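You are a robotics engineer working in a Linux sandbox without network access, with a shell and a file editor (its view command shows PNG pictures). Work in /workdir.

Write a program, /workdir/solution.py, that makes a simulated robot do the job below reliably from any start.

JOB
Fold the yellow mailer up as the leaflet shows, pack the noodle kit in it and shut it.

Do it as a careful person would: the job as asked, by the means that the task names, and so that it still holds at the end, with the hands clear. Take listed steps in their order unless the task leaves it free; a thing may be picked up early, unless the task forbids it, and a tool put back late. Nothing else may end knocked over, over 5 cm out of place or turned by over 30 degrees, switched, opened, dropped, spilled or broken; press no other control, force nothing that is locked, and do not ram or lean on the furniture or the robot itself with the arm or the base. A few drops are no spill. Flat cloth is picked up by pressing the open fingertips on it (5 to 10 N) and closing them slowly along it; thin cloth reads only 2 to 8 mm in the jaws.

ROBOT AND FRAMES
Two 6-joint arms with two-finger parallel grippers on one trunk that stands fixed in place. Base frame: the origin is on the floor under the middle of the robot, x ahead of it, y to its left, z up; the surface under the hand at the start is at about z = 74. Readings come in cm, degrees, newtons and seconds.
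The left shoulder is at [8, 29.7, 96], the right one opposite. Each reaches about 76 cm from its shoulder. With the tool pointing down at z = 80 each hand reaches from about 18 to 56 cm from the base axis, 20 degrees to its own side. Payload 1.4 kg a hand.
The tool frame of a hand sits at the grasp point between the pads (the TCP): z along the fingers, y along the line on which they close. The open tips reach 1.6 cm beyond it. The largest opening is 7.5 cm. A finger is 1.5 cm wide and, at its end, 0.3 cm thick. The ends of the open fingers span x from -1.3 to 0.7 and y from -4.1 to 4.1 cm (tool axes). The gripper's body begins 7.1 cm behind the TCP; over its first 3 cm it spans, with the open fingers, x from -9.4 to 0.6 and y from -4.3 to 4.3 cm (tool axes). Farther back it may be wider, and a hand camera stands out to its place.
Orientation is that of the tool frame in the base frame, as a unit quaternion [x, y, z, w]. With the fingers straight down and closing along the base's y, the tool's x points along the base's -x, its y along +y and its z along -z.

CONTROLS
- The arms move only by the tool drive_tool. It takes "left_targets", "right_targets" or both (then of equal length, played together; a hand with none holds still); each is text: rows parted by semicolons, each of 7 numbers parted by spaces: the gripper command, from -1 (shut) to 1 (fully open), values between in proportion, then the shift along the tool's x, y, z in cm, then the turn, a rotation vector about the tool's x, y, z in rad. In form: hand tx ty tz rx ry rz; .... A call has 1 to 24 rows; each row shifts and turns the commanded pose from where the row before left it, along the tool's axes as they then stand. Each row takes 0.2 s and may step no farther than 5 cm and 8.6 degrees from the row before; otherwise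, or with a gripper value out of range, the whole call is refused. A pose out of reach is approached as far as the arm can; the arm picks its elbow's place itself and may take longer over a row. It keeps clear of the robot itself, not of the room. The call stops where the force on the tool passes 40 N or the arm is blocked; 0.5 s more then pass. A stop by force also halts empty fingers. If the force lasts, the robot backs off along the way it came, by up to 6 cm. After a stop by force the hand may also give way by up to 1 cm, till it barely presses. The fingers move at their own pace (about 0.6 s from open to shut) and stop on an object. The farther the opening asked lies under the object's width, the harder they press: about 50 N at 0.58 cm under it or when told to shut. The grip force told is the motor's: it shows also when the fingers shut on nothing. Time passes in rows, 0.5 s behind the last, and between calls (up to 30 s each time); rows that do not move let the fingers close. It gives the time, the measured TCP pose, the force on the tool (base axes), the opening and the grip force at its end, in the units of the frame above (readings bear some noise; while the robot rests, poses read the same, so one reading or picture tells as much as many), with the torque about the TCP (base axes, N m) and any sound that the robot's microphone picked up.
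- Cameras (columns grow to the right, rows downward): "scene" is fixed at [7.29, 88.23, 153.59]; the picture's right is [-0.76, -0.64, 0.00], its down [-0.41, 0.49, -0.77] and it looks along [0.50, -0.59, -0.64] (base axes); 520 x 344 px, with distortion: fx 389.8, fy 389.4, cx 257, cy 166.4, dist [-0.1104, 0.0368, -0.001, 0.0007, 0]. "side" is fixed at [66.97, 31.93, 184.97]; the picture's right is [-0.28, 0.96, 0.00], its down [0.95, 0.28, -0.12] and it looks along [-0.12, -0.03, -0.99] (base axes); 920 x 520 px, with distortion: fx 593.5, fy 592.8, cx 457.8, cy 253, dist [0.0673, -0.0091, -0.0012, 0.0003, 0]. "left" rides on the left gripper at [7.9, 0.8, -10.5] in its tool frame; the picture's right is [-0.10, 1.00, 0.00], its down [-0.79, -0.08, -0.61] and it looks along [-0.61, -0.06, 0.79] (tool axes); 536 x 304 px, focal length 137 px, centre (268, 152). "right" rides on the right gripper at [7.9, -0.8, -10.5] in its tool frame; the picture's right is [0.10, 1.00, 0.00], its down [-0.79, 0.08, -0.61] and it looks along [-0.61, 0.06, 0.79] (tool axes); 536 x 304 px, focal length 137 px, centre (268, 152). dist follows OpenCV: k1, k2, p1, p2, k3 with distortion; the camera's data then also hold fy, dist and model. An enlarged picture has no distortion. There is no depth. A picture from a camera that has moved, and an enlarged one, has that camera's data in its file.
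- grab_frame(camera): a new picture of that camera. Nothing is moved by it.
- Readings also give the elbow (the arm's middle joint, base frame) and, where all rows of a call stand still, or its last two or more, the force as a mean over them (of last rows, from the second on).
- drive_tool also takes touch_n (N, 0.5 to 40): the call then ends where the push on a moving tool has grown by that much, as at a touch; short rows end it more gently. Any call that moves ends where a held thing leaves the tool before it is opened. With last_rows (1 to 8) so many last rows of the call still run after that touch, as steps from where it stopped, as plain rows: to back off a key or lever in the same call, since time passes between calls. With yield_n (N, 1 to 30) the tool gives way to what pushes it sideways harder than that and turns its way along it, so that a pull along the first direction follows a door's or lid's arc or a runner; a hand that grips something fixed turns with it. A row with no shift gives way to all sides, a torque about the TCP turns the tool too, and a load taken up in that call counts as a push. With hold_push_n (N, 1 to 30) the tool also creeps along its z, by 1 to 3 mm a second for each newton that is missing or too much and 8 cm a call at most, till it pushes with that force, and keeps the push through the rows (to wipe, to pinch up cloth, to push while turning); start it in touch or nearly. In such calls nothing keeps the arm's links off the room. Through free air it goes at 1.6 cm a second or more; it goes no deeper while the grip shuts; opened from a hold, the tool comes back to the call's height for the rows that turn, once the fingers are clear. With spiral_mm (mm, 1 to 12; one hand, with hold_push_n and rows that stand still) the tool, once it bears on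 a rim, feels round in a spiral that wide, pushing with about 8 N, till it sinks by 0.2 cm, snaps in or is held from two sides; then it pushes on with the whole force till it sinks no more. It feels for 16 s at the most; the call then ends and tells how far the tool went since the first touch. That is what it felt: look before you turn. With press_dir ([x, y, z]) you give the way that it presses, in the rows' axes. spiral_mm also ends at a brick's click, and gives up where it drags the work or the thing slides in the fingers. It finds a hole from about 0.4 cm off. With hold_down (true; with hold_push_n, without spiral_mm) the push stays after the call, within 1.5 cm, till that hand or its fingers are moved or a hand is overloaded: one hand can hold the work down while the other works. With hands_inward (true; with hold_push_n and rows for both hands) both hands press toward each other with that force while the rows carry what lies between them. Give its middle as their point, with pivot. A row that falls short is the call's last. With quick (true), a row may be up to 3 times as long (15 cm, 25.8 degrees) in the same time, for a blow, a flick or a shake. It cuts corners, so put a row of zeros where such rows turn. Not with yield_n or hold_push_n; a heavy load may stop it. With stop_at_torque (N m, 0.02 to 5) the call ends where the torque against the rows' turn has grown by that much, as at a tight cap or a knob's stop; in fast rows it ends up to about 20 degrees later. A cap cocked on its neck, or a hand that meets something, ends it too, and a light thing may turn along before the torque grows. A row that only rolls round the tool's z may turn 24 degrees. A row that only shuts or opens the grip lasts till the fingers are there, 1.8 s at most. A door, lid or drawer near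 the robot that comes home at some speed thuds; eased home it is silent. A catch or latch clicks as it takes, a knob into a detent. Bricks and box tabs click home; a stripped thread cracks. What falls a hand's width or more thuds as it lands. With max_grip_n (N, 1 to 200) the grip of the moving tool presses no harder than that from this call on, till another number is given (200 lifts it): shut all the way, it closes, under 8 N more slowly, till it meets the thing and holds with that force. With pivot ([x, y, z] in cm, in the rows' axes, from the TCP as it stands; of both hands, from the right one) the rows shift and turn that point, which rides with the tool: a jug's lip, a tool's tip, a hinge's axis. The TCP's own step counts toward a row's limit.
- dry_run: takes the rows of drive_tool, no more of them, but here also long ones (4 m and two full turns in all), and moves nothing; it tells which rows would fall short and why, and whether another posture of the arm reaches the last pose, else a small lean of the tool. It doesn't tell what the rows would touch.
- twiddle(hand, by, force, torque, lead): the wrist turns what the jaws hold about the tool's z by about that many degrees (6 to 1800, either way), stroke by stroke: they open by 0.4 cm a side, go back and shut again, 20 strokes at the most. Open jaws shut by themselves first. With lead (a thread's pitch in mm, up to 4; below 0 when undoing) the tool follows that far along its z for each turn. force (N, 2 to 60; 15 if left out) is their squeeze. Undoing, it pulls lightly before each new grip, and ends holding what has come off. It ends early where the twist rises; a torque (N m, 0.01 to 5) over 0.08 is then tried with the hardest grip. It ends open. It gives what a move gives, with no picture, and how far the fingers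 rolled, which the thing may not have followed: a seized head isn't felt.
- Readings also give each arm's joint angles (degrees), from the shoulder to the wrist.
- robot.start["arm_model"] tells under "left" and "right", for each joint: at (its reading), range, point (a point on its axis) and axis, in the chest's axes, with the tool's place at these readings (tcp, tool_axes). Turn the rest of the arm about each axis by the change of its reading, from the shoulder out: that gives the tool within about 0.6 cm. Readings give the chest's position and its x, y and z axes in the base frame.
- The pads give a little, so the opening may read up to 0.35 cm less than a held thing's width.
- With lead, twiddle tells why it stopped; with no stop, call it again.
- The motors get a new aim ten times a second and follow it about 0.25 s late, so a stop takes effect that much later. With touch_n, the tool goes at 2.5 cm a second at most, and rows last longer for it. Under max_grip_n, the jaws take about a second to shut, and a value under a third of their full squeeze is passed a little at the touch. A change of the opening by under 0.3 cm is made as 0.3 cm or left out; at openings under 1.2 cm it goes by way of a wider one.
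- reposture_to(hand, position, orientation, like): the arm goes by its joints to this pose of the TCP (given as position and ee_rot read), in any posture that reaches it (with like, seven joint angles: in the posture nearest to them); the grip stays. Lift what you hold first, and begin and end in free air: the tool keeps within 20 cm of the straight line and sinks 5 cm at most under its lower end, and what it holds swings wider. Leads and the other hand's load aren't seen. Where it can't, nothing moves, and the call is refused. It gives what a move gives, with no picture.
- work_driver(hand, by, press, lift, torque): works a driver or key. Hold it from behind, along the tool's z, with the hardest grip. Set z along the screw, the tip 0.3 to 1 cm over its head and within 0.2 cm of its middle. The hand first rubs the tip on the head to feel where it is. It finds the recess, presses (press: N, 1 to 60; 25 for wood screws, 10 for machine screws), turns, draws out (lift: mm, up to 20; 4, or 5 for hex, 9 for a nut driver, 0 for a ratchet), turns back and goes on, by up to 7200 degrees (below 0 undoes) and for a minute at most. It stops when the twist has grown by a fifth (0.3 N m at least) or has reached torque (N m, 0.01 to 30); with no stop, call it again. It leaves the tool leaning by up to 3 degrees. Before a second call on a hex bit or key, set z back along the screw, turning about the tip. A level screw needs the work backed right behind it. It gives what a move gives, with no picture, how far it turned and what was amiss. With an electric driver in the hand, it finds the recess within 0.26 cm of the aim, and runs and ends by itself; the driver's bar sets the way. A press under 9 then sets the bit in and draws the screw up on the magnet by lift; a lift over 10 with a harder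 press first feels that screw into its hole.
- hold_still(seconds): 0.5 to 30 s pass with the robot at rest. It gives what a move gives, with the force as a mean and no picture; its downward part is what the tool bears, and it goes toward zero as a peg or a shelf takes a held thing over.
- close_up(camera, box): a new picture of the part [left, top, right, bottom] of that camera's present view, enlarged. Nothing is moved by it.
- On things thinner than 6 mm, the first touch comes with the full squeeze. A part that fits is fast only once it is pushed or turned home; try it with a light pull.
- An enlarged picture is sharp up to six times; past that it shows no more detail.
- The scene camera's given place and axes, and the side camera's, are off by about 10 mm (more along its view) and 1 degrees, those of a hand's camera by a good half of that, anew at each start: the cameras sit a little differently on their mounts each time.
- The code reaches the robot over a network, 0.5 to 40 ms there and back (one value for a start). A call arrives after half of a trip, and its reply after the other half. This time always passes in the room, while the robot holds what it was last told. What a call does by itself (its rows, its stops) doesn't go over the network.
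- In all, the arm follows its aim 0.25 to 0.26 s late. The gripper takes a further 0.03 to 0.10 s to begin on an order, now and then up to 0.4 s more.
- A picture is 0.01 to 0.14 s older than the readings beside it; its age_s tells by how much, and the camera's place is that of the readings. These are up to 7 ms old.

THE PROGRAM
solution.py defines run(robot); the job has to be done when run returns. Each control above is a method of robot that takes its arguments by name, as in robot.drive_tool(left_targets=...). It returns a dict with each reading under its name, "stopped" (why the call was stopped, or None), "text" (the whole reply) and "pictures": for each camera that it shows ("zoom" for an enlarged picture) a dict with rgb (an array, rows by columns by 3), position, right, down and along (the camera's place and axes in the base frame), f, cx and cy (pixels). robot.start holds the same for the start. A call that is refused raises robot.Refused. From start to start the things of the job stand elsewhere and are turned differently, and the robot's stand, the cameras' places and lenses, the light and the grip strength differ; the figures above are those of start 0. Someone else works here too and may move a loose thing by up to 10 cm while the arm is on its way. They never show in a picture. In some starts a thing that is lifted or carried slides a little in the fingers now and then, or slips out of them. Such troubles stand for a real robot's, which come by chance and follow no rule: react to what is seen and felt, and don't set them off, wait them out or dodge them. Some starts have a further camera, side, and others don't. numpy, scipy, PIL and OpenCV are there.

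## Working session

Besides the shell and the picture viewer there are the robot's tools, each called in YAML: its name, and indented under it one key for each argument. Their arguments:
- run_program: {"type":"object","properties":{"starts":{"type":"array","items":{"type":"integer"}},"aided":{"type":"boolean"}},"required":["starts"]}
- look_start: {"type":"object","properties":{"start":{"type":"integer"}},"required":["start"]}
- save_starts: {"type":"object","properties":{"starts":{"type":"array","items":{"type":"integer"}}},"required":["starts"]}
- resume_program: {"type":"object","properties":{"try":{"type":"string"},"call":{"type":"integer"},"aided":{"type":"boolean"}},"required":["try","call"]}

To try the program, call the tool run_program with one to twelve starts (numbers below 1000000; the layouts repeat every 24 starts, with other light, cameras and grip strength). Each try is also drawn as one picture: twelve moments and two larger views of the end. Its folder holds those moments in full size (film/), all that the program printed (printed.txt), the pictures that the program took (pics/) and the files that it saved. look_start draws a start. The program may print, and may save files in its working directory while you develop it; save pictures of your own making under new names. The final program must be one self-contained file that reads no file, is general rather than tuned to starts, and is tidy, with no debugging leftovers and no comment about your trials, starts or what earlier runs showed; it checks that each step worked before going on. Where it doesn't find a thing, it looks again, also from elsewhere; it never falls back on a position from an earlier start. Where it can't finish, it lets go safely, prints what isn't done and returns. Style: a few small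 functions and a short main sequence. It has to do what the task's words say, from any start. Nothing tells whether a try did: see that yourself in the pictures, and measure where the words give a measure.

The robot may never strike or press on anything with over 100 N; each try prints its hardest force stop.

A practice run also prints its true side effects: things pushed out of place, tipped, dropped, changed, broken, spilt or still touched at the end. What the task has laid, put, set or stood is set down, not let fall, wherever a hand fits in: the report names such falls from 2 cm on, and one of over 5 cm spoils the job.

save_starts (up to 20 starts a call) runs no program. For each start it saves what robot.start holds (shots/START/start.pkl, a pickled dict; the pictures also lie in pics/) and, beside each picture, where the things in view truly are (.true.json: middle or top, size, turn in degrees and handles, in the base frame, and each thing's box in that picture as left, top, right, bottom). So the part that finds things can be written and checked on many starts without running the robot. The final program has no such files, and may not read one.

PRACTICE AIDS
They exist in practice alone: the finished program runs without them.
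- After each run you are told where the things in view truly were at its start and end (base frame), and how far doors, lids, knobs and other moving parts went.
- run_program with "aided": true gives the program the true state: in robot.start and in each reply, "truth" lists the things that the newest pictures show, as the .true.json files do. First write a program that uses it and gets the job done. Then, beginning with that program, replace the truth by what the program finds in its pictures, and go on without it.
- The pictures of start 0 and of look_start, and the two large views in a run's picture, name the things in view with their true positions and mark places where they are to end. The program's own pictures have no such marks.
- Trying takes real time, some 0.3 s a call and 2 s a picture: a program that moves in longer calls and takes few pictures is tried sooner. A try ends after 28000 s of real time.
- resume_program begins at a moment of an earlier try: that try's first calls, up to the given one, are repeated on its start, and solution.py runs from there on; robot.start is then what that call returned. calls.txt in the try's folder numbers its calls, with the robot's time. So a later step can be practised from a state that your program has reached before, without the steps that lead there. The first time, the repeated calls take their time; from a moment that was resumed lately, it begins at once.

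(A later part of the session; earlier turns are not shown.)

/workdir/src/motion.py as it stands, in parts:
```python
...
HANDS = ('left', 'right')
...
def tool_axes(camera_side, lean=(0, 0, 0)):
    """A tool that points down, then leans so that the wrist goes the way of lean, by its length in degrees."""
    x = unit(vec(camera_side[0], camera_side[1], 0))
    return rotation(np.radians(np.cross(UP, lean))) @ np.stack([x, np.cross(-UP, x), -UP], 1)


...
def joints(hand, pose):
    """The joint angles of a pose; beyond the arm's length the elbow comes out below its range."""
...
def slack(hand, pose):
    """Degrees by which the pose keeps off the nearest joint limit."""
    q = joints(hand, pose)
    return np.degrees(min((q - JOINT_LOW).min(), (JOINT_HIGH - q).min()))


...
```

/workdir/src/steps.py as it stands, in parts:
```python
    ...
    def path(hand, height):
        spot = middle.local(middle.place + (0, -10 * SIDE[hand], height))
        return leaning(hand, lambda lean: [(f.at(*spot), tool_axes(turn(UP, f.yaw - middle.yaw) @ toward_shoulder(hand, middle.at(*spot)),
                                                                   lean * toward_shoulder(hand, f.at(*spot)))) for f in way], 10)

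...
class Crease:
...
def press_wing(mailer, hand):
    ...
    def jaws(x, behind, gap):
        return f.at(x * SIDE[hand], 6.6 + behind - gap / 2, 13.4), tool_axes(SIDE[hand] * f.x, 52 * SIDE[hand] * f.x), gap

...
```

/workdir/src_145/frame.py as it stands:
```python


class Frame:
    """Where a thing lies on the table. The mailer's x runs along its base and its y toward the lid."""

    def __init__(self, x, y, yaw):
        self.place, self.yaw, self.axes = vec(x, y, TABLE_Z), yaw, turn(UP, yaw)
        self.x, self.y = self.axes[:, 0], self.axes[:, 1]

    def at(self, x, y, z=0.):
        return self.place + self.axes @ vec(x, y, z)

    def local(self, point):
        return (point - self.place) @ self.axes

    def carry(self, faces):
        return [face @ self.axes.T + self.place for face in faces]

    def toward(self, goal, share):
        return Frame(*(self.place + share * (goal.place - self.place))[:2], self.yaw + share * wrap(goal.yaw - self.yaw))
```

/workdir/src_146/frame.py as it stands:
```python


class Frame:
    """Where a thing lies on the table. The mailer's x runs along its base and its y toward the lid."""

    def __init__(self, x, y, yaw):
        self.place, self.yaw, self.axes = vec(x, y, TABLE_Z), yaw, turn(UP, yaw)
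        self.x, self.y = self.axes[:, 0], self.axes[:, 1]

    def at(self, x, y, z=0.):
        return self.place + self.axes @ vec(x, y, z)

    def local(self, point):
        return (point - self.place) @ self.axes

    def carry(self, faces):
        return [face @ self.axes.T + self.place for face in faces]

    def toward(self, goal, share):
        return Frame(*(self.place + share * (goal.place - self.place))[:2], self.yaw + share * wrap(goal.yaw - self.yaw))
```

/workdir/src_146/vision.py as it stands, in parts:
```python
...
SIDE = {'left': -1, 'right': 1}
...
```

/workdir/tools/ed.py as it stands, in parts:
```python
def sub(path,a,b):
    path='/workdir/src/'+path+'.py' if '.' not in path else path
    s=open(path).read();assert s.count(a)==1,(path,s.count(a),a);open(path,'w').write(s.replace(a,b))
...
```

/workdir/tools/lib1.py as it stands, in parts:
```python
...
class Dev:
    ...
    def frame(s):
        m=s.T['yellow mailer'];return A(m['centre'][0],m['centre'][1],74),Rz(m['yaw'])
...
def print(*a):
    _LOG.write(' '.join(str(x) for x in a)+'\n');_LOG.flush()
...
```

```bash
cd /workdir && cat src/dev.py; cat exp.py; cat mk.sh final.sh; ls runs/148* | head -40
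```

```text
np.set_printoptions(precision=2,suppress=True,linewidth=200)
import pickle
_LOG=open('log.txt','w')
def note(*a):
    _LOG.write(' '.join(('%.2f'%x if isinstance(x,float) else str(x)) for x in a)+'\n');_LOG.flush()
VERBOSE=False;TRUTH={};NCALL=[0];QUIET=False
NAMES={'front wall':'front','back wall':'back','tuck flap':'tuck','lid wing':'wing','outer wall':'side','wall top':'rim','inner wall':'liner'}
def myname(n):
    n=n.replace('yellow mailer ','')
    for a,b in NAMES.items(): n=n.replace(a,b)
    return n
def ab(n): return ''.join(w[0].upper() for w in n.split()[:-1])+n.split()[-1][:2]
_call=Arms.call
def _dcall(self,control,**k):
    r=_call(self,control,**k);NCALL[0]+=1
    for t in r.get('truth',[]) or []: TRUTH[myname(t['name'])]=dict(t,at=NCALL[0])
    extra=[l for l in r['text'].split('\n') if not l.startswith(('stops so','stopped in','time','left_','right_','chest','left joints','right joints'))]
    if control in('grab_frame','close_up') and 'heard' in r['text']: note('  !heard in picture',r['text'])
    if control not in('grab_frame','close_up') and (extra or r['stopped']): note('  !#%d'%NCALL[0],r['stopped'] or '',*extra)
    for h in HANDS:
        if control=='drive_tool' and h+'_targets' in k:
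            q=np.array(r[h+'_joint angles']);mine=np.degrees(joints(h,self.reading(h)))
            if abs(q[3]-mine[2])>6 or q[3]<30 or VERBOSE=='q': note('  !posture #%d'%NCALL[0],h,q,mine.round())
    return r
QOFF=0
Arms.call=_dcall
def true_frame():
    m=TRUTH['yellow mailer'];return Frame(m['centre'][0],m['centre'][1],m['yaw'])
LAST={};SIDECAM=[True]
def angles(arms,tag='',cam='side',hands=(),full=False):
    if QUIET or 'truth' not in arms.robot.start: return note(f'#{NCALL[0]} {tag}',*['%s w%.2f'%(h[0],arms.width(h)) for h in hands])
    if cam=='side' and SIDECAM[0]:
        try: r=arms.call('grab_frame',camera=cam)
        except Trouble: SIDECAM[0]=False
    if cam!='side' or not SIDECAM[0]: r=arms.call('grab_frame',camera='scene' if cam=='side' else cam)
    m=TRUTH['yellow mailer']
    now={ab(myname(t['name'])):t['now'] for t in r['truth'] if 'now' in t}
    M=(*m['centre'][:2],m['yaw'],m['tilt']);txt=''
    if 'M' not in LAST or np.abs(np.subtract(M,LAST['M'])).max()>.25 or full: txt='M(%.1f %.1f %d %d) '%M;LAST['M']=M
    for k in sorted(now):
        if abs(now[k]-LAST.get(k,0))>1.5 or (full and abs(now[k])>1.5): txt+=f'{k}={now[k]:.0f} ';LAST[k]=now[k]
    note(f'#{NCALL[0]} {tag}:',txt,*[state(arms,h) for h in hands])
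    return true_frame()
def state(arms,h):
    f=true_frame();p=arms.pose(h)[0];s=lambda v,n=1:'('+' '.join('%.*f'%(n,x) for x in v)+')'
    return '| %s%s lag%s F%s'%(h[0],s(f.local(p)),s(arms.lag(h)@f.axes),s(f.axes.T@arms.force(h),0))+(' w%.2f'%arms.width(h) if arms.width(h)>.01 else '')
def compare(arms,v,folds,share):
    est=dict(zip(folds,v[3:]))
    if 'yellow mailer' not in TRUTH: return note(f'#{NCALL[0]} LOOK %.2f (%.1f %.1f %.0f)'%(share,*v[:3]),*['%s=%.0f'%(ab(n),a) for n,a in est.items()])
    f=true_frame();m=TRUTH['yellow mailer'];old=lambda t:'?' if t['at']<NCALL[0]-3 else ''
    note(f'#{NCALL[0]} LOOK %.2f (%.1f %.1f %.0f) err(%.1f %.1f %.1f)%s'%(share,*v[:3],*(v[:2]-f.place[:2]),wrap(v[2]-f.yaw),old(m)),
         *['%s=%.0f/%.0f%s'%(ab(n),est.get(n,0),t['now'],old(t)) for n,t in sorted(TRUTH.items()) if 'now' in t and (abs(est.get(n,0)-t['now'])>4 or abs(t['now']-LAST.get('L'+n,0))>3)])
    for n,t in TRUTH.items():
        if 'now' in t: LAST['L'+n]=t['now']
CHEAT=False
def keep(m,views,expected):
    if 'yellow mailer' in TRUTH:
        f=true_frame();pickle.dump(dict(views=[(v.name,v.picture,v.reading) for v in views],errors=m.arms.errors,frame=(*m.frame.place[:2],m.frame.yaw),folds=m.folds,expected=expected,
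            true=(*f.place[:2],f.yaw),now={n:(t['now'],NCALL[0]-t['at']) for n,t in TRUTH.items() if 'now' in t}),open(f'look{NCALL[0]}.pkl','wb'))
def compare_kit(pose,v,score,area,margin):
    k=TRUTH.get('noodle kit');c=pose[0]+1.9*pose[1][:,2];yaw=np.degrees(np.arctan2(pose[1][1,0],pose[1][0,0]))
    note(f'#{NCALL[0]} KIT',c.round(1),round(yaw),'fit',v.round(1),'score %d/%d'%(score,area),*(['err',(c-k['centre']).round(1),round(wrap(2*(yaw-k['yaw']))/2),'tilt',k.get('tilt')] if k else []))
_move=Arms.move_both
def _dmove(self,paths,*a,**k):
    for h,p in paths.items():
        s=[slack(h,x) if x[0][2]<TABLE_Z+25 else 99 for x in p];i=int(np.argmin(s))
        if s[i]<1: note('  !slack #%d'%NCALL[0],h,'%d/%d'%(i,len(p)),round(s[i]),np.degrees(joints(h,p[i])).round(),p[i][0].round())
    return _move(self,paths,*a,**k)
Arms.move_both=_dmove
def sync(arms):
    for h in HANDS: arms.command_afresh(h)
def peek(arms,cam,point,half=24):
    p=arms.call('grab_frame',camera=cam)['pictures'][cam];d=point-vec(*p['position'])
    u=p['cx']+p['f']*(d@p['right'])/(d@p['along']);v=p['cy']+p['f']*(d@p['down'])/(d@p['along'])
    return arms.call('close_up',camera=cam,box=[int(u-half*1.5),int(v-half),int(u+half*1.5),int(v+half)])
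def true_kit(arms,cam='right'):
    if 'truth' not in arms.robot.start: return
    _=arms.call('grab_frame',camera=cam);m=TRUTH['noodle kit'];k=Frame(m['centre'][0],m['centre'][1],m['yaw'])
    note('kit',m['centre'],m['yaw'],m.get('tilt'),'seen' if m['at']==NCALL[0] else 'STALE','local',true_frame().local(k.place),wrap(2*(k.yaw-true_frame().yaw))/2);return k
def checkpoint(mailer,tag):
    """Saves what a resumed run needs."""
    a=mailer.arms;note(f'== {tag} @{NCALL[0]} t={a.reply["time"]:.0f}')
    pickle.dump((a.errors,a.command,a.gap,(*mailer.frame.place[:2],mailer.frame.yaw),mailer.folds),open(f'cp{NCALL[0]}.pkl','wb'))
def restore(robot,table):
    import base64
    after,b64=table[min(table,key=lambda t:abs(t-robot.start['time']))]
    errors,command,gap,f,folds=pickle.loads(base64.b64decode(b64))
    arms=Arms(robot);arms.errors,arms.command,arms.gap=errors,command,gap;m=Mailer(arms,Frame(*f));m.folds=folds;return m,after
TAGS=['calibrated','aside','raise','back','front','right ears','left ears','left up','right up','left side','right side','pack','wings','right wing','left wing','tuck','shut']
ST={'i':0,'from':0,'depth':0};_attempt,_calibrate,_run=attempt,calibrate,run
class Enough(Exception): pass
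def calibrate(arms):
    if not RESUME: return _calibrate(arms)
    m,after=restore(arms.robot,RESUME);arms.errors,arms.command,arms.gap=m.arms.errors,m.arms.command,m.arms.gap
    ST['folds']=m.folds;ST['from']=TAGS.index({'place':'aside'}.get(after,after));return m.frame
def resumed(m):
    m.folds=ST.get('folds',{});ST['m']=m
    if not RESUME: checkpoint(m,'calibrated')
    if 'experiment' in globals(): experiment(m);raise Enough
    return m
def attempt(arms,what,step,done,tries=5):
    if ST['depth']: return _attempt(arms,what,step,done,tries)
    ST['i']+=1
    if ST['i']<=ST['from']: return
    ST['depth']=1;_attempt(arms,what,step,done,TRIES or tries);ST['depth']=0
    checkpoint(ST['m'],TAGS[ST['i']])
    if TAGS[ST['i']]==UNTIL: raise Enough
def run(robot):
    try: _run(robot)
    except Enough: pass
    except Exception:
        import traceback;note(traceback.format_exc())
TRIES=4
#!/bin/bash
# usage: mk.sh [UNTIL] [trydir:afterstage ...]   (resumes at the stage that follows afterstage)
cd /workdir; cat src/motion.py src/frame.py src/vision.py src/looks.py src/steps.py src/dev.py exp.py > solution.py
echo "UNTIL='$1'" >> solution.py; shift
python3 - "$@" >> solution.py <<'PY'
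import sys,glob,re,base64,os
R={}
for arg in sys.argv[1:]:
    run,after=arg.split(':')
    for d in sorted(glob.glob(f'runs/{run}*')):
        n=len([l for l in open(d+'/calls.txt') if l[0].isdigit()]) ;log=open(d+'/log.txt').read()
        for m in re.finditer(r'== %s @(\d+) t=(\d+)'%after,log):
            R[int(m[2])]=after,base64.b64encode(open(f'{d}/cp{m[1]}.pkl','rb').read()).decode()
            c=[l.split() for l in open(d+'/calls.txt') if l[0].isdigit()]
            base=re.search(r'^BASE (\d+)',log,re.M)
            near=[x[0] for x in c if abs(float(x[1])-int(m[2]))<.6]
            print(d,after,'rel',m[1],'t',m[2],'calls at that time',near,file=sys.stderr)
print(f'RESUME={R!r}')
PY
python3 -m py_compile solution.py
#!/bin/bash
cd /workdir; cat src/motion.py src/frame.py src/vision.py src/looks.py src/steps.py | grep -v '#dev' > solution.py; python3 -m py_compile solution.py; wc -l solution.py
runs/148_start20:
calls.txt
film
film.png
pics
printed.txt
solution.py

runs/148_start21:
calls.txt
film
film.png
pics
printed.txt
solution.py

runs/148_start22:
calls.txt
film
film.png
pics
printed.txt
solution.py

runs/148_start23:
calls.txt
film
film.png
pics
printed.txt
solution.py

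runs/148_start38:
calls.txt
film
film.png
pics
printed.txt
solution.py
```

```bash
cd /workdir && diff src_146/steps.py src/steps.py | grep -n -i -A3 -B3 "wing" | head -60; grep -h " pressed:" runs/147_*/log.txt | cut -c1-170; grep -n "tuck" src/vision.py src/frame.py | head -20
```

```text
59->         sweep(arms, hand, root, [(9.5, 15, 63), (9.5, 38, 68), (5, 38, 66), (5, 60, 65), (5.2, 80, 62), (8.8, 78, 62)])
60->         seat_tabs(arms, hand, root, roll_over(arms, hand, root), lambda: arms.clicks > clicks)
61-501a510,513
62:> # A wing is pressed in by rows of (the jaws' place across the lid, the rear fingertip's room behind it, opening).
63:> WING_PRESS = [(17.5, 1.5, 3.2), (13.6, 1.5, 3.5), (12.5, 1.5, 4.6), (11.5, 1.6, 5.4), (10, 1.6, 5.5), (8.5, 1.4, 4.9), (6.5, .5, 3.4), (6.5, .1, 2)]
64-> 
65-> 
66-509,511c521,523
--
68-<         arms.travel({hand: jaws(17.5, 1.5, 5)}, 16)
69-<         arms.move(hand, [jaws(*row) for row in [(13.5, 1.5, 5), (11.5, 1.2, 5), (10, .8, 4.7), (8.5, .5, 4), (6.5, .3, 3.2), (6.5, .1, 2)]], step=1)
70----
71:>         arms.gap[hand] = WING_PRESS[0][2]
72:>         arms.travel({hand: jaws(*WING_PRESS[0])}, 16)
73:>         arms.move(hand, [jaws(*row) for row in WING_PRESS], step=1)
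74-514c526
75-<         arms.move(hand, [jaws(6.5, .8, 4), jaws(16.5, .8, 4)], step=2)
76----
77->         arms.move(hand, [jaws(6.5, 1.2, 4.4), jaws(16.5, 1.2, 4.4)], step=2)
78-621c633
79:<         fold(mailer, partial(press_wing, mailer, hand), {f'{hand} wing': 77})
80----
81:>         fold(mailer, partial(press_wing, mailer, hand), {f'{hand} wing': 66})
#555 pressed: M(42.0 0.0 -90 0) Lwi=55 Rwi=152  | r(7.2 5.8 13.4) lag(-0.6 -0.3 -0.0) F(1 -2 1) w1.82
#571 pressed: M(42.5 -0.3 -93 0) Lwi=150 Rwi=90 ba=91 tu=-5  | l(-7.3 5.5 13.4) lag(0.6 -0.7 0.0) F(-3 -1 0) w1.89
#557 pressed: M(42.4 0.1 -88 0) Lwi=53 Rwi=157 li=-1  | r(6.2 6.2 14.6) lag(0.2 -0.6 -1.2) F(-0 -1 -0) w2.04
#573 pressed: M(43.5 -0.5 -91 0) Lwi=151 Rwi=93 tu=-5  | l(-7.3 5.6 13.4) lag(0.5 -0.5 0.0) F(-3 0 0) w1.83
#559 pressed: M(42.4 0.9 -85 0) Lwi=55 Rwi=101 ba=91 li=7  | r(9.7 4.2 12.6) lag(-2.0 -0.2 0.8) F(6 0 0) w2.16
#575 pressed: M(42.0 -0.3 -92 0) Lwi=151 Rwi=59 li=0 tu=-4  | l(-7.4 5.5 13.4) lag(0.2 -0.7 -0.0) F(-3 2 2) w1.84
#550 pressed: Lwi=55 Rwi=149 ba=91 li=1  | r(7.1 5.5 13.4) lag(-0.3 -0.0 -0.0) F(3 -1 2) w2.11
#566 pressed: M(42.1 0.1 -91 0) Lwi=150 Rwi=87 tu=-4  | l(-7.2 5.4 13.3) lag(0.4 -0.2 0.1) F(-3 0 0) w1.84
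#559 pressed: M(41.6 -0.2 -91 0) Lwi=52 Rwi=151 ba=90 li=-1  | r(6.8 5.9 13.4) lag(-0.3 -0.2 0.0) F(3 -1 1) w2.01
#575 pressed: M(42.5 -0.4 -92 0) Lwi=148 Rwi=90 tu=-4  | l(-7.0 5.6 13.5) lag(0.1 -0.3 -0.1) F(-3 -0 0) w2.04
#601 pressed: M(42.7 0.6 -87 0) Lwi=56 Rwi=152 ba=91 li=-1 tu=-2  | r(6.9 5.7 13.6) lag(-0.2 -0.5 -0.2) F(4 0 2) w2.00
#617 pressed: M(42.4 -0.2 -89 0) Lwi=150 Rwi=89 tu=-0  | l(-7.0 5.9 13.5) lag(0.5 -0.2 -0.1) F(-2 -0 1) w2.03
#555 pressed: M(41.8 0.0 -90 0) Lwi=55 Rwi=152  | r(6.8 5.8 13.6) lag(-0.4 0.1 -0.2) F(2 -0 1) w2.01
#571 pressed: M(42.1 -0.2 -91 0) Lwi=152 Rwi=90 tu=-4  | l(-7.1 5.8 13.5) lag(0.2 -0.4 -0.1) F(-4 -1 0) w1.90
#623 pressed: M(41.8 0.3 -88 0) Lwi=54 Rwi=150 li=-0  | r(6.9 5.4 13.5) lag(-0.3 0.0 -0.1) F(2 -1 1) w2.04
#639 pressed: M(42.4 0.0 -91 0) Lwi=146 Rwi=89 ba=91 tu=-6  | l(-7.4 5.5 12.9) lag(0.6 -0.4 0.5) F(-3 2 1) w1.94
#537 pressed: M(42.1 0.1 -89 0) Lwi=55 Rwi=149 ba=91  | r(7.0 5.1 13.4) lag(-0.5 0.3 -0.0) F(2 0 1) w1.90
#553 pressed: M(41.9 0.0 -90 0) Lwi=149 Rwi=88  | l(-7.2 5.5 13.4) lag(0.3 -0.6 -0.0) F(-3 1 2) w2.02
#521 pressed: M(41.9 0.0 -90 0) Lwi=55 Rwi=151  | r(6.9 5.4 13.4) lag(-0.3 -0.2 -0.0) F(2 1 2) w1.99
#537 pressed: M(41.9 -0.1 -91 0) Lwi=150 Rwi=85  | l(-7.0 5.6 13.5) lag(0.3 -0.4 -0.1) F(-2 -1 1) w2.10
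#568 pressed: M(41.3 0.0 -89 0) Lwi=54 Rwi=151 ba=91 li=-0 tu=-3  | r(7.1 5.6 13.3) lag(-0.6 -0.1 0.1) F(2 0 -0) w1.91
#584 pressed: M(41.9 -0.2 -92 0) Lwi=150 Rwi=89 li=2  | l(-7.4 5.3 13.3) lag(0.4 -0.1 0.1) F(-2 -0 0) w1.91
#567 pressed: M(41.6 0.2 -90 0) Lwi=54 Rwi=153 tu=-4  | r(7.0 5.7 13.4) lag(0.1 -0.8 0.0) F(3 -1 0) w1.87
#583 pressed: M(42.3 -0.3 -92 0) Lwi=148 Rwi=91 tu=-6  | l(-7.5 5.2 13.2) lag(0.4 -0.3 0.2) F(-3 0 0) w1.96
src/vision.py:20:        'tuck': ('lid', (0, 25.77), (0, 1), both_sides([(9.3, 25.77), (9.3, 29.3), (8.7, 30.7), (7.3, 31.32)]))}
```

```bash
cd /workdir && cat runs/148_start22/printed.txt | head -40; grep -n "hold_still" runs/148_start22/calls.txt | tail -12; sed -n 1,5p runs/148_start22/calls.txt
```

```text
The job is not finished; not folded: lid, tuck.
176:176 356.3 s hold_still
222:222 447.0 s hold_still
244:244 512.1 s hold_still
271:271 573.3 s hold_still
285:285 603.2 s hold_still
311:311 659.7 s hold_still
325:325 689.3 s hold_still
486:486 990.8 s hold_still
500:500 1027.4 s hold_still
515:515 1063.9 s hold_still
526:526 1096.7 s hold_still
1 5.3 s drive_tool
2 5.3 s grab_frame
3 5.4 s grab_frame
4 5.4 s grab_frame
5 10.7 s drive_tool
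```

```bash
cd /workdir && sed -n 1,32p src/vision.py; cat src/frame.py; cat > /tmp/t11.py <<'E'
exec(open('/workdir/src/motion.py').read());exec(open('/workdir/src/frame.py').read())
f=Frame(42,0,-90)
for hand in HANDS:
  for lean in (52,58,64,70):
    for z in (13.4,15):
      o=[]
      for x in (17.5,13,9,5):
        p=f.at(x*SIDE[hand],5.5,z),tool_axes(SIDE[hand]*f.x,lean*SIDE[hand]*f.x)
        o.append(round(slack(hand,p)))
      print(hand,lean,z,o,np.degrees(joints(hand,p)).round())
E
python3 /tmp/t11.py
```

```text
# ---- What the things look like ----

def both_sides(outline):
    return outline + [(-x, y) for x, y in outline[::-1]]


def both_ends(outline):
    return outline + [(x, -y) for x, y in outline[::-1]]


def blank_panels():
    """Each panel of the flat blank as (the panel that it hangs on, a point of its crease, its way out, its outline)."""
    panels = {
        'base': (None, (0, 6.6), (0, -1), both_sides([(10.59, -6.6), (10.59, 6.6)])),
        'front': ('base', (0, -6.6), (0, -1), both_sides([(.4, -11.85), (.9, -12.3), (1.05, -12.82), (10.34, -12.82), (10.34, -6.6)])),
        'back': ('base', (0, 6.6), (0, 1), both_sides([(10.34, 6.6), (10.34, 12.82)])),
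        'lid': ('back', (0, 12.82), (0, 1), both_sides([(9.76, 12.82), (9.76, 25.77)])),
        'tuck': ('lid', (0, 25.77), (0, 1), both_sides([(9.3, 25.77), (9.3, 29.3), (8.7, 30.7), (7.3, 31.32)]))}
    ear = [(10.34, 6.84), (16.1, 6.84), (16.45, 7.17), (16.45, 11.1), (14.04, 12.39), (10.34, 12.68)]
    wing = [(9.76, 13), (10.4, 13.1), (11.4, 13.6), (12.88, 15), (14.04, 16.65), (15.06, 18.47), (15.06, 23.32), (9.76, 25.25)]
    for hand, side in SIDE.items():
        for name, parent, outline in [
                ('front ear', 'front', [(x, -y) for x, y in ear]), ('back ear', 'back', ear), ('wing', 'lid', wing),
                ('side', 'base', both_ends([(10.59, 6.7), (16.77, 6.7)])),
                ('rim', hand + ' side', both_ends([(16.77, 6.42), (17.26, 6.42)])),
                ('liner', hand + ' rim', both_ends([(17.26, 6.42), (23.2, 6.1)]))]:
            outline = [(side * x, y) for x, y in outline]
            panels[f'{hand} {name}'] = parent, outline[0], (side, 0), outline
    return panels



class Frame:
    """Where a thing lies on the table. The mailer's x runs along its base and its y toward the lid."""

    def __init__(self, x, y, yaw):
        self.place, self.yaw, self.axes = vec(x, y, TABLE_Z), yaw, turn(UP, yaw)
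        self.x, self.y = self.axes[:, 0], self.axes[:, 1]

    def at(self, x, y, z=0.):
        return self.place + self.axes @ vec(x, y, z)

    def local(self, point):
        return (point - self.place) @ self.axes

    def carry(self, faces):
        return [face @ self.axes.T + self.place for face in faces]

    def toward(self, goal, share):
        return Frame(*(self.place + share * (goal.place - self.place))[:2], self.yaw + share * wrap(goal.yaw - self.yaw))Traceback (most recent call last):
  File "/tmp/t11.py", line 8, in <module>
    p=f.at(x*SIDE[hand],5.5,z),tool_axes(SIDE[hand]*f.x,lean*SIDE[hand]*f.x)
             ^^^^
NameError: name 'SIDE' is not defined
```

```bash
cd /workdir && grep -n "^SIDE" src/*.py; sed -i "s/^f=Frame/SIDE={'left':-1,'right':1};f=Frame/" /tmp/t11.py; python3 /tmp/t11.py; grep -n "pressed" -B1 -A3 runs/147_start43/log.txt | cut -c1-200
```

```text
src/steps_089.py:142:SIDE = {'left': -1, 'right': 1}
src/vision.py:40:SIDE = {'left': -1, 'right': 1}
left 52 13.4 [30, 37, 38, 39] [-18.  35.  89.  35.  49.  62.]
left 52 15 [28, 37, 38, 39] [-18.  34.  87.  38.  49.  62.]
left 58 13.4 [26, 30, 32, 33] [-16.  35.  93.  29.  55.  62.]
left 58 15 [26, 30, 32, 33] [-16.  33.  91.  32.  55.  62.]
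left 64 13.4 [22, 24, 25, 27] [-14.  35.  96.  22.  61.  60.]
left 64 15 [22, 24, 25, 27] [-14.  33.  95.  25.  61.  60.]
left 70 13.4 [15, 18, 19, 22] [-13.  36. 100.  13.  66.  57.]
left 70 15 [15, 18, 19, 22] [-13.  34.  99.  16.  66.  57.]
right 52 13.4 [30, 37, 38, 39] [ 18.  35.  89.  35. -49. -62.]
right 52 15 [28, 37, 38, 39] [ 18.  34.  87.  38. -49. -62.]
right 58 13.4 [26, 30, 32, 33] [ 16.  35.  93.  29. -55. -62.]
right 58 15 [26, 30, 32, 33] [ 16.  33.  91.  32. -55. -62.]
right 64 13.4 [22, 24, 25, 27] [ 14.  35.  96.  22. -61. -60.]
right 64 15 [22, 24, 25, 27] [ 14.  33.  95.  25. -61. -60.]
right 70 13.4 [15, 18, 19, 22] [ 13.  36. 100.  13. -66. -57.]
right 70 15 [15, 18, 19, 22] [ 13.  34.  99.  16. -66. -57.]
152-#563 LOOK 1.03 (41.1 -0.1 -93) err(0.0 0.1 -0.7) Lli=96/91 Lsi=94/90 RBea=101/90? Rli=1/93 Rwi=51/56
153:#567 pressed: M(41.6 0.2 -90 0) Lwi=54 Rwi=153 tu=-4  | r(7.0 5.7 13.4) lag(0.1 -0.8 0.0) F(3 -1 0) w1.87
154-#573 LOOK 1.04 (41.7 0.2 -90) err(0.1 -0.0 0.4) Lli=97/90 Lsi=94/90 RBea=101/90? Rli=1/93 Rwi=91/91
155-== right wing @573 t=1059
156-#579 LOOK 1.04 (41.9 0.0 -89) err(0.0 -0.1 0.1) Lli=97/90 RBea=101/90? Rli=1/93
157:#583 pressed: M(42.3 -0.3 -92 0) Lwi=148 Rwi=91 tu=-6  | l(-7.5 5.2 13.2) lag(0.4 -0.3 0.2) F(-3 0 0) w1.96
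158-#589 LOOK 1.00 (42.4 -0.2 -92) err(0.1 0.1 -0.5) Lli=97/91 Lwi=90/88 RBea=101/90? Rli=1/92
159-== left wing @589 t=1097
160-#593 tuck pinched: M(43.3 -0.4 -91 0) Lwi=88 li=5 tu=9  | r(0.7 5.1 20.5) lag(0.4 -0.0 0.1) F(-0 2 1) w0.14
```

```bash
cd /workdir && cp -r src src_148 && python3 - <<'E'
import sys;sys.path.insert(0,'tools')
from ed import *
sub('steps',"""WING_PRESS = [(17.5, 1.5, 3.2), (13.6, 1.5, 3.5), (12.5, 1.5, 4.6), (11.5, 1.6, 5.4), (10, 1.6, 5.5), (8.5, 1.4, 4.9), (6.5, .5, 3.4), (6.5, .1, 2)]""",
"""WING_PRESS = [(17.5, 1.5, 3.2), (13.6, 1.5, 3.5), (12.5, 1.5, 4.6), (11.5, 1.6, 5.4), (10, 1.6, 5.5), (8.5, 1.4, 4.9),
              (6.5, .5, 3.4), (5.2, .3, 2.8), (5.2, .1, 2.3)]""")
sub('steps',"6.6 + behind - gap / 2, 13.4), tool_axes(SIDE[hand] * f.x, 52 * SIDE[hand] * f.x), gap","6.6 + behind - gap / 2, 14.3), tool_axes(SIDE[hand] * f.x, 62 * SIDE[hand] * f.x), gap")
sub('steps',"[jaws(6.5, 1.2, 4.4), jaws(16.5, 1.2, 4.4)]","[jaws(5.2, 1.2, 4.4), jaws(16.5, 1.2, 4.4)]")
E
sed -n 509,530p src/steps.py; ./mk.sh none
```

```text
# A wing is pressed in by rows of (the jaws' place across the lid, the rear fingertip's room behind it, opening).
WING_PRESS = [(17.5, 1.5, 3.2), (13.6, 1.5, 3.5), (12.5, 1.5, 4.6), (11.5, 1.6, 5.4), (10, 1.6, 5.5), (8.5, 1.4, 4.9),
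              (6.5, .5, 3.4), (5.2, .3, 2.8), (5.2, .1, 2.3)]


def press_wing(mailer, hand):
    """Folds a wing nearly flat against the lid, so that it springs back to about a right angle."""
    def jaws(x, behind, gap):
        return f.at(x * SIDE[hand], 6.6 + behind - gap / 2, 14.3), tool_axes(SIDE[hand] * f.x, 62 * SIDE[hand] * f.x), gap

    arms = mailer.arms
    with holding_wall(mailer, other(hand)) as f:
        arms.gap[hand] = WING_PRESS[0][2]
        arms.travel({hand: jaws(*WING_PRESS[0])}, 16)
        arms.move(hand, [jaws(*row) for row in WING_PRESS], step=1)
        arms.wait(8)
        angles(arms, 'pressed', hands=[hand], cam=hand)  #dev
        arms.move(hand, [jaws(5.2, 1.2, 4.4), jaws(16.5, 1.2, 4.4)], step=2)


def crease_tuck(mailer):
```

run_program:
  starts: [22,38,20,49,26,31,36,37,23,41,42,48]
  aided: true

```text
start 22: the program ran to its end; ended at 1121 s after 625 calls; force stops 0; side effects: none; picture: runs/149_start22/film.png
truly, at the start (base frame, cm): yellow mailer middle [35.2, 12.1, 74.1], turned -93.0 degrees; noodle kit middle [42.1, -12.8, 76.0], turned 96.0 degrees; yellow mailer inside top [35.6, 12.1, 74.2], turned -93.0 degrees; yellow mailer front wall middle [25.5, 12.6, 74.1], turned to 0.0 degrees (shut 90.0, open 0.0); yellow mailer left front ear middle [26.3, 25.9, 74.1], turned to 0.0 degrees (shut 90.0, open 0.0); yellow mailer left outer wall middle [35.8, 25.8, 74.1], turned to 0.0 degrees (shut 90.0, open 0.0); yellow mailer left wall top middle [36.0, 29.1, 74.1], turned to 0.0 degrees (shut 90.0, open 0.0); yellow mailer left inner wall middle [36.2, 32.4, 74.1], turned to 0.0 degrees (shut 90.0, open 0.0); yellow mailer back wall middle [44.9, 11.7, 74.1], turned to 0.0 degrees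 (shut 90.0, open 0.0); yellow mailer left back ear middle [45.4, 24.9, 74.1], turned to 0.0 degrees (shut 90.0, open 0.0); yellow mailer right front ear middle [25.0, -0.7, 74.1], turned to -0.0 degrees (shut 90.0, open 0.0); yellow mailer right outer wall middle [34.5, -1.6, 74.1], turned to 0.0 degrees (shut 90.0, open 0.0); yellow mailer right wall top middle [34.4, -4.9, 74.1], turned to -0.0 degrees (shut 90.0, open 0.0); yellow mailer right back ear middle [44.1, -1.6, 74.1], turned to -0.0 degrees (shut 90.0, open 0.0); yellow mailer right inner wall middle [34.2, -8.2, 74.1], turned to -0.0 degrees (shut 90.0, open 0.0); yellow mailer lid middle [54.5, 11.2, 74.1], turned to 0.0 degrees (shut 90.0, open 0.0)
truly, at the end (base frame, cm): yellow mailer middle [43.5, 0.5, 74.1], turned -90.0 degrees; noodle kit middle [43.0, 0.4, 76.1], turned 91.0 degrees; yellow mailer inside top [43.9, 0.5, 74.2], turned -90.0 degrees; yellow mailer left wall top middle [43.5, 10.9, 80.3], turned to 87.1 degrees (shut 90.0, open 0.0); yellow mailer right wall top middle [43.6, -9.9, 80.3], turned to 87.1 degrees (shut 90.0, open 0.0); yellow mailer left outer wall middle [43.5, 11.1, 77.2], turned to 89.6 degrees (shut 90.0, open 0.0); yellow mailer left lid wing middle [43.4, 10.1, 77.7], turned to 92.9 degrees (shut 90.0, open 0.0); yellow mailer left inner wall middle [43.5, 10.6, 77.3], turned to 92.2 degrees (shut 90.0, open 0.0); yellow mailer right outer wall middle [43.6, -10.1, 77.2], turned to 89.6 degrees (shut 90.0, open 0.0); yellow mailer right lid wing middle [43.5, -9.1, 77.7], turned to 93.0 degrees (shut 90.0, open 0.0); yellow mailer right inner wall middle [43.6, -9.6, 77.3], turned to 92.3 degrees (shut 90.0, open 0.0); yellow mailer lid middle [43.6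, 0.5, 80.1], turned to 91.5 degrees (shut 90.0, open 0.0); yellow mailer tuck flap middle [37.1, 0.5, 77.1], turned to 88.1 degrees (shut 90.0, open 0.0); yellow mailer front wall middle [36.9, 0.5, 77.2], turned to 89.4 degrees (shut 90.0, open 0.0)
truly, parts that move: yellow mailer front wall turns from 90 (shut) to 0 (open) degrees: 0 at the start, 0 to 142.8 on the way, 89.4 at the end; yellow mailer left front ear turns from 90 (shut) to 0 (open) degrees: 0 at the start, -9.8 to 152.7 on the way, 89.6 at the end; yellow mailer left outer wall turns from 90 (shut) to 0 (open) degrees: 0 at the start, 0 to 90.4 on the way, 89.6 at the end; yellow mailer left wall top turns from 90 (shut) to 0 (open) degrees: 0 at the start, 0 to 103.3 on the way, 87.1 at the end; yellow mailer left inner wall turns from 90 (shut) to 0 (open) degrees: 0 at the start, 0 to 108.3 on the way, 92.2 at the end; yellow mailer back wall turns from 90 (shut) to 0 (open) degrees: 0 at the start, 0 to 147.2 on the way, 91.2 at the end; yellow mailer left back ear turns from 90 (shut) to 0 (open) degrees: 0 at the start, -22.2 to 154.5 on the way, 89.6 at the end; yellow mailer right front ear turns from 90 (shut) to 0 (open) degrees: -0 at the start, -9.8 to 151.5 on the way, 89.6 at the end
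The noodle kit is packed and the mailer is shut.

start 38: the program ran to its end; ended at 1202 s after 677 calls; force stops 0; side effects: none; picture: runs/149_start38/film.png
truly, at the start (base frame, cm): yellow mailer middle [46.1, 30.4, 74.1], turned -142.0 degrees; noodle kit middle [44.3, -13.4, 75.9], turned -52.0 degrees; yellow mailer inside top [46.4, 30.1, 74.2], turned -142.0 degrees; yellow mailer right front ear middle [29.8, 29.8, 74.1], turned to -0.0 degrees (shut 90.0, open 0.0); yellow mailer right wall top middle [32.6, 20.0, 74.1], turned to 0.0 degrees (shut 90.0, open 0.0); yellow mailer right outer wall middle [35.3, 22.0, 74.1], turned to 0.0 degrees (shut 90.0, open 0.0); yellow mailer right inner wall middle [30.0, 18.0, 74.1], turned to 0.0 degrees (shut 90.0, open 0.0); yellow mailer front wall middle [40.2, 38.1, 74.1], turned to 0.0 degrees (shut 90.0, open 0.0); yellow mailer right back ear middle [41.4, 14.7, 74.1], turned to 0.0 degrees (shut 90.0, open 0.0); yellow mailer right lid wing middle [48.5, 7.6, 74.1], turned to 0.0 degrees (shut 90.0, open 0.0); yellow mailer back wall middle [52.1, 22.7, 74.1], turned to -0.0 degrees (shut 90.0, open 0.0); yellow mailer left front ear middle [50.8, 46.1, 74.1], turned to -0.0 degrees (shut 90.0, open 0.0); yellow mailer left outer wall middle [57.0, 38.8, 74.1], turned to 0.0 degrees (shut 90.0, open 0.0); yellow mailer lid middle [57.9, 15.2, 74.1], turned to 0.0 degrees (shut 90.0, open 0.0); yellow mailer left wall top middle [59.6, 40.8, 74.1], turned to 0.0 degrees (shut 90.0, open 0.0); yellow mailer tuck flap middle [63.6, 7.8, 74.1], turned to -0.0 degrees (shut 90.0, open 0.0)
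truly, at the end (base frame, cm): yellow mailer middle [43.3, 0.2, 74.1], turned -88.0 degrees; noodle kit middle [42.8, -0.4, 76.1], turned 92.0 degrees; yellow mailer left wall top middle [43.0, 10.6, 80.3], turned to 88.0 degrees (shut 90.0, open 0.0); yellow mailer right wall top middle [43.7, -10.2, 80.3], turned to 87.8 degrees (shut 90.0, open 0.0); yellow mailer left outer wall middle [43.0, 10.8, 77.2], turned to 89.6 degrees (shut 90.0, open 0.0); yellow mailer left lid wing middle [42.9, 9.8, 77.7], turned to 93.0 degrees (shut 90.0, open 0.0); yellow mailer left inner wall middle [43.0, 10.3, 77.3], turned to 91.4 degrees (shut 90.0, open 0.0); yellow mailer right outer wall middle [43.7, -10.4, 77.2], turned to 89.6 degrees (shut 90.0, open 0.0); yellow mailer right lid wing middle [43.6, -9.4, 77.7], turned to 93.3 degrees (shut 90.0, open 0.0); yellow mailer right inner wall middle [43.7, -9.9, 77.3], turned to 91.5 degrees (shut 90.0, open 0.0); yellow mailer lid middle [43.4, 0.2, 80.1], turned to 91.5 degrees (shut 90.0, open 0.0); yellow mailer back wall middle [49.9, 0.4, 77.2], turned to 90.3 degrees (shut 90.0, open 0.0); yellow mailer tuck flap middle [36.9, 0.0, 77.1], turned to 88.1 degrees (shut 90.0, open 0.0); yellow mailer front wall middle [36.7, 0.0, 77.2], turned to 89.4 degrees (shut 90.0, open 0.0)
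truly, parts that move: yellow mailer right front ear turns from 90 (shut) to 0 (open) degrees: -0 at the start, -11.1 to 152.3 on the way, 89.6 at the end; yellow mailer right wall top turns from 90 (shut) to 0 (open) degrees: 0 at the start, -0.1 to 103.6 on the way, 87.8 at the end; yellow mailer right outer wall turns from 90 (shut) to 0 (open) degrees: 0 at the start, 0 to 90.4 on the way, 89.6 at the end; yellow mailer right inner wall turns from 90 (shut) to 0 (open) degrees: 0 at the start, -0.1 to 103.2 on the way, 91.5 at the end; yellow mailer front wall turns from 90 (shut) to 0 (open) degrees: 0 at the start, 0 to 143.4 on the way, 89.4 at the end; yellow mailer right back ear turns from 90 (shut) to 0 (open) degrees: 0 at the start, -27.7 to 154.1 on the way, 89.6 at the end; yellow mailer right lid wing turns from 90 (shut) to 0 (open) degrees: 0 at the start, -17.3 to 157.3 on the way, 93.3 at the end; yellow mailer back wall turns from 90 (shut) to 0 (open) degrees: -0 at the start, -0.1 to 149.2 on the way, 90.3 at the end
The noodle kit is packed and the mailer is shut.

start 20: the program ran to its end; ended at 1126 s after 609 calls; force stops 0; side effects: none; picture: runs/149_start20/film.png
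truly, at the start (base frame, cm): yellow mailer middle [44.3, 9.9, 74.1], turned -27.0 degrees; noodle kit middle [41.8, -23.4, 75.9], turned -87.0 degrees; yellow mailer inside top [44.5, 10.2, 74.2], turned -27.0 degrees; yellow mailer left outer wall middle [32.1, 16.1, 74.1], turned to -0.0 degrees (shut 90.0, open 0.0); yellow mailer left wall top middle [29.1, 17.6, 74.1], turned to -0.0 degrees (shut 90.0, open 0.0); yellow mailer left inner wall middle [26.2, 19.0, 74.1], turned to -0.0 degrees (shut 90.0, open 0.0); yellow mailer left front ear middle [28.2, 7.4, 74.1], turned to -0.0 degrees (shut 90.0, open 0.0); yellow mailer left back ear middle [36.8, 24.4, 74.1], turned to 0.0 degrees (shut 90.0, open 0.0); yellow mailer front wall middle [40.0, 1.2, 74.1], turned to 0.0 degrees (shut 90.0, open 0.0); yellow mailer back wall middle [48.7, 18.5, 74.1], turned to -0.0 degrees (shut 90.0, open 0.0); yellow mailer left lid wing middle [42.3, 32.8, 74.1], turned to 0.0 degrees (shut 90.0, open 0.0); yellow mailer lid middle [53.0, 27.1, 74.1], turned to 0.0 degrees (shut 90.0, open 0.0); yellow mailer right outer wall middle [56.6, 3.7, 74.1], turned to 0.0 degrees (shut 90.0, open 0.0); yellow mailer right front ear middle [51.9, -4.6, 74.1], turned to -0.0 degrees (shut 90.0, open 0.0); yellow mailer right back ear middle [60.5, 12.4, 74.1], turned to 0.0 degrees (shut 90.0, open 0.0); yellow mailer right wall top middle [59.5, 2.2, 74.1], turned to 0.0 degrees (shut 90.0, open 0.0)
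truly, at the end (base frame, cm): yellow mailer middle [43.4, 0.6, 74.1], turned -90.0 degrees; noodle kit middle [43.0, 0.5, 76.1], turned -89.0 degrees; yellow mailer left wall top middle [43.4, 10.9, 80.3], turned to 87.4 degrees (shut 90.0, open 0.0); yellow mailer right wall top middle [43.3, -9.8, 80.3], turned to 87.2 degrees (shut 90.0, open 0.0); yellow mailer left outer wall middle [43.4, 11.2, 77.2], turned to 89.6 degrees (shut 90.0, open 0.0); yellow mailer left lid wing middle [43.3, 10.2, 77.7], turned to 94.2 degrees (shut 90.0, open 0.0); yellow mailer left inner wall middle [43.4, 10.7, 77.3], turned to 91.9 degrees (shut 90.0, open 0.0); yellow mailer right outer wall middle [43.3, -10.0, 77.2], turned to 89.6 degrees (shut 90.0, open 0.0); yellow mailer right lid wing middle [43.2, -9.0, 77.7], turned to 93.8 degrees (shut 90.0, open 0.0); yellow mailer right inner wall middle [43.3, -9.5, 77.3], turned to 92.1 degrees (shut 90.0, open 0.0); yellow mailer lid middle [43.5, 0.6, 80.1], turned to 91.5 degrees (shut 90.0, open 0.0); yellow mailer back wall middle [50.0, 0.5, 77.2], turned to 90.4 degrees (shut 90.0, open 0.0); yellow mailer tuck flap middle [37.0, 0.6, 77.1], turned to 88.1 degrees (shut 90.0, open 0.0); yellow mailer front wall middle [36.7, 0.6, 77.2], turned to 89.4 degrees (shut 90.0, open 0.0); leaflet middle [84.3, 39.5, 87.3], turned -98.0 degrees
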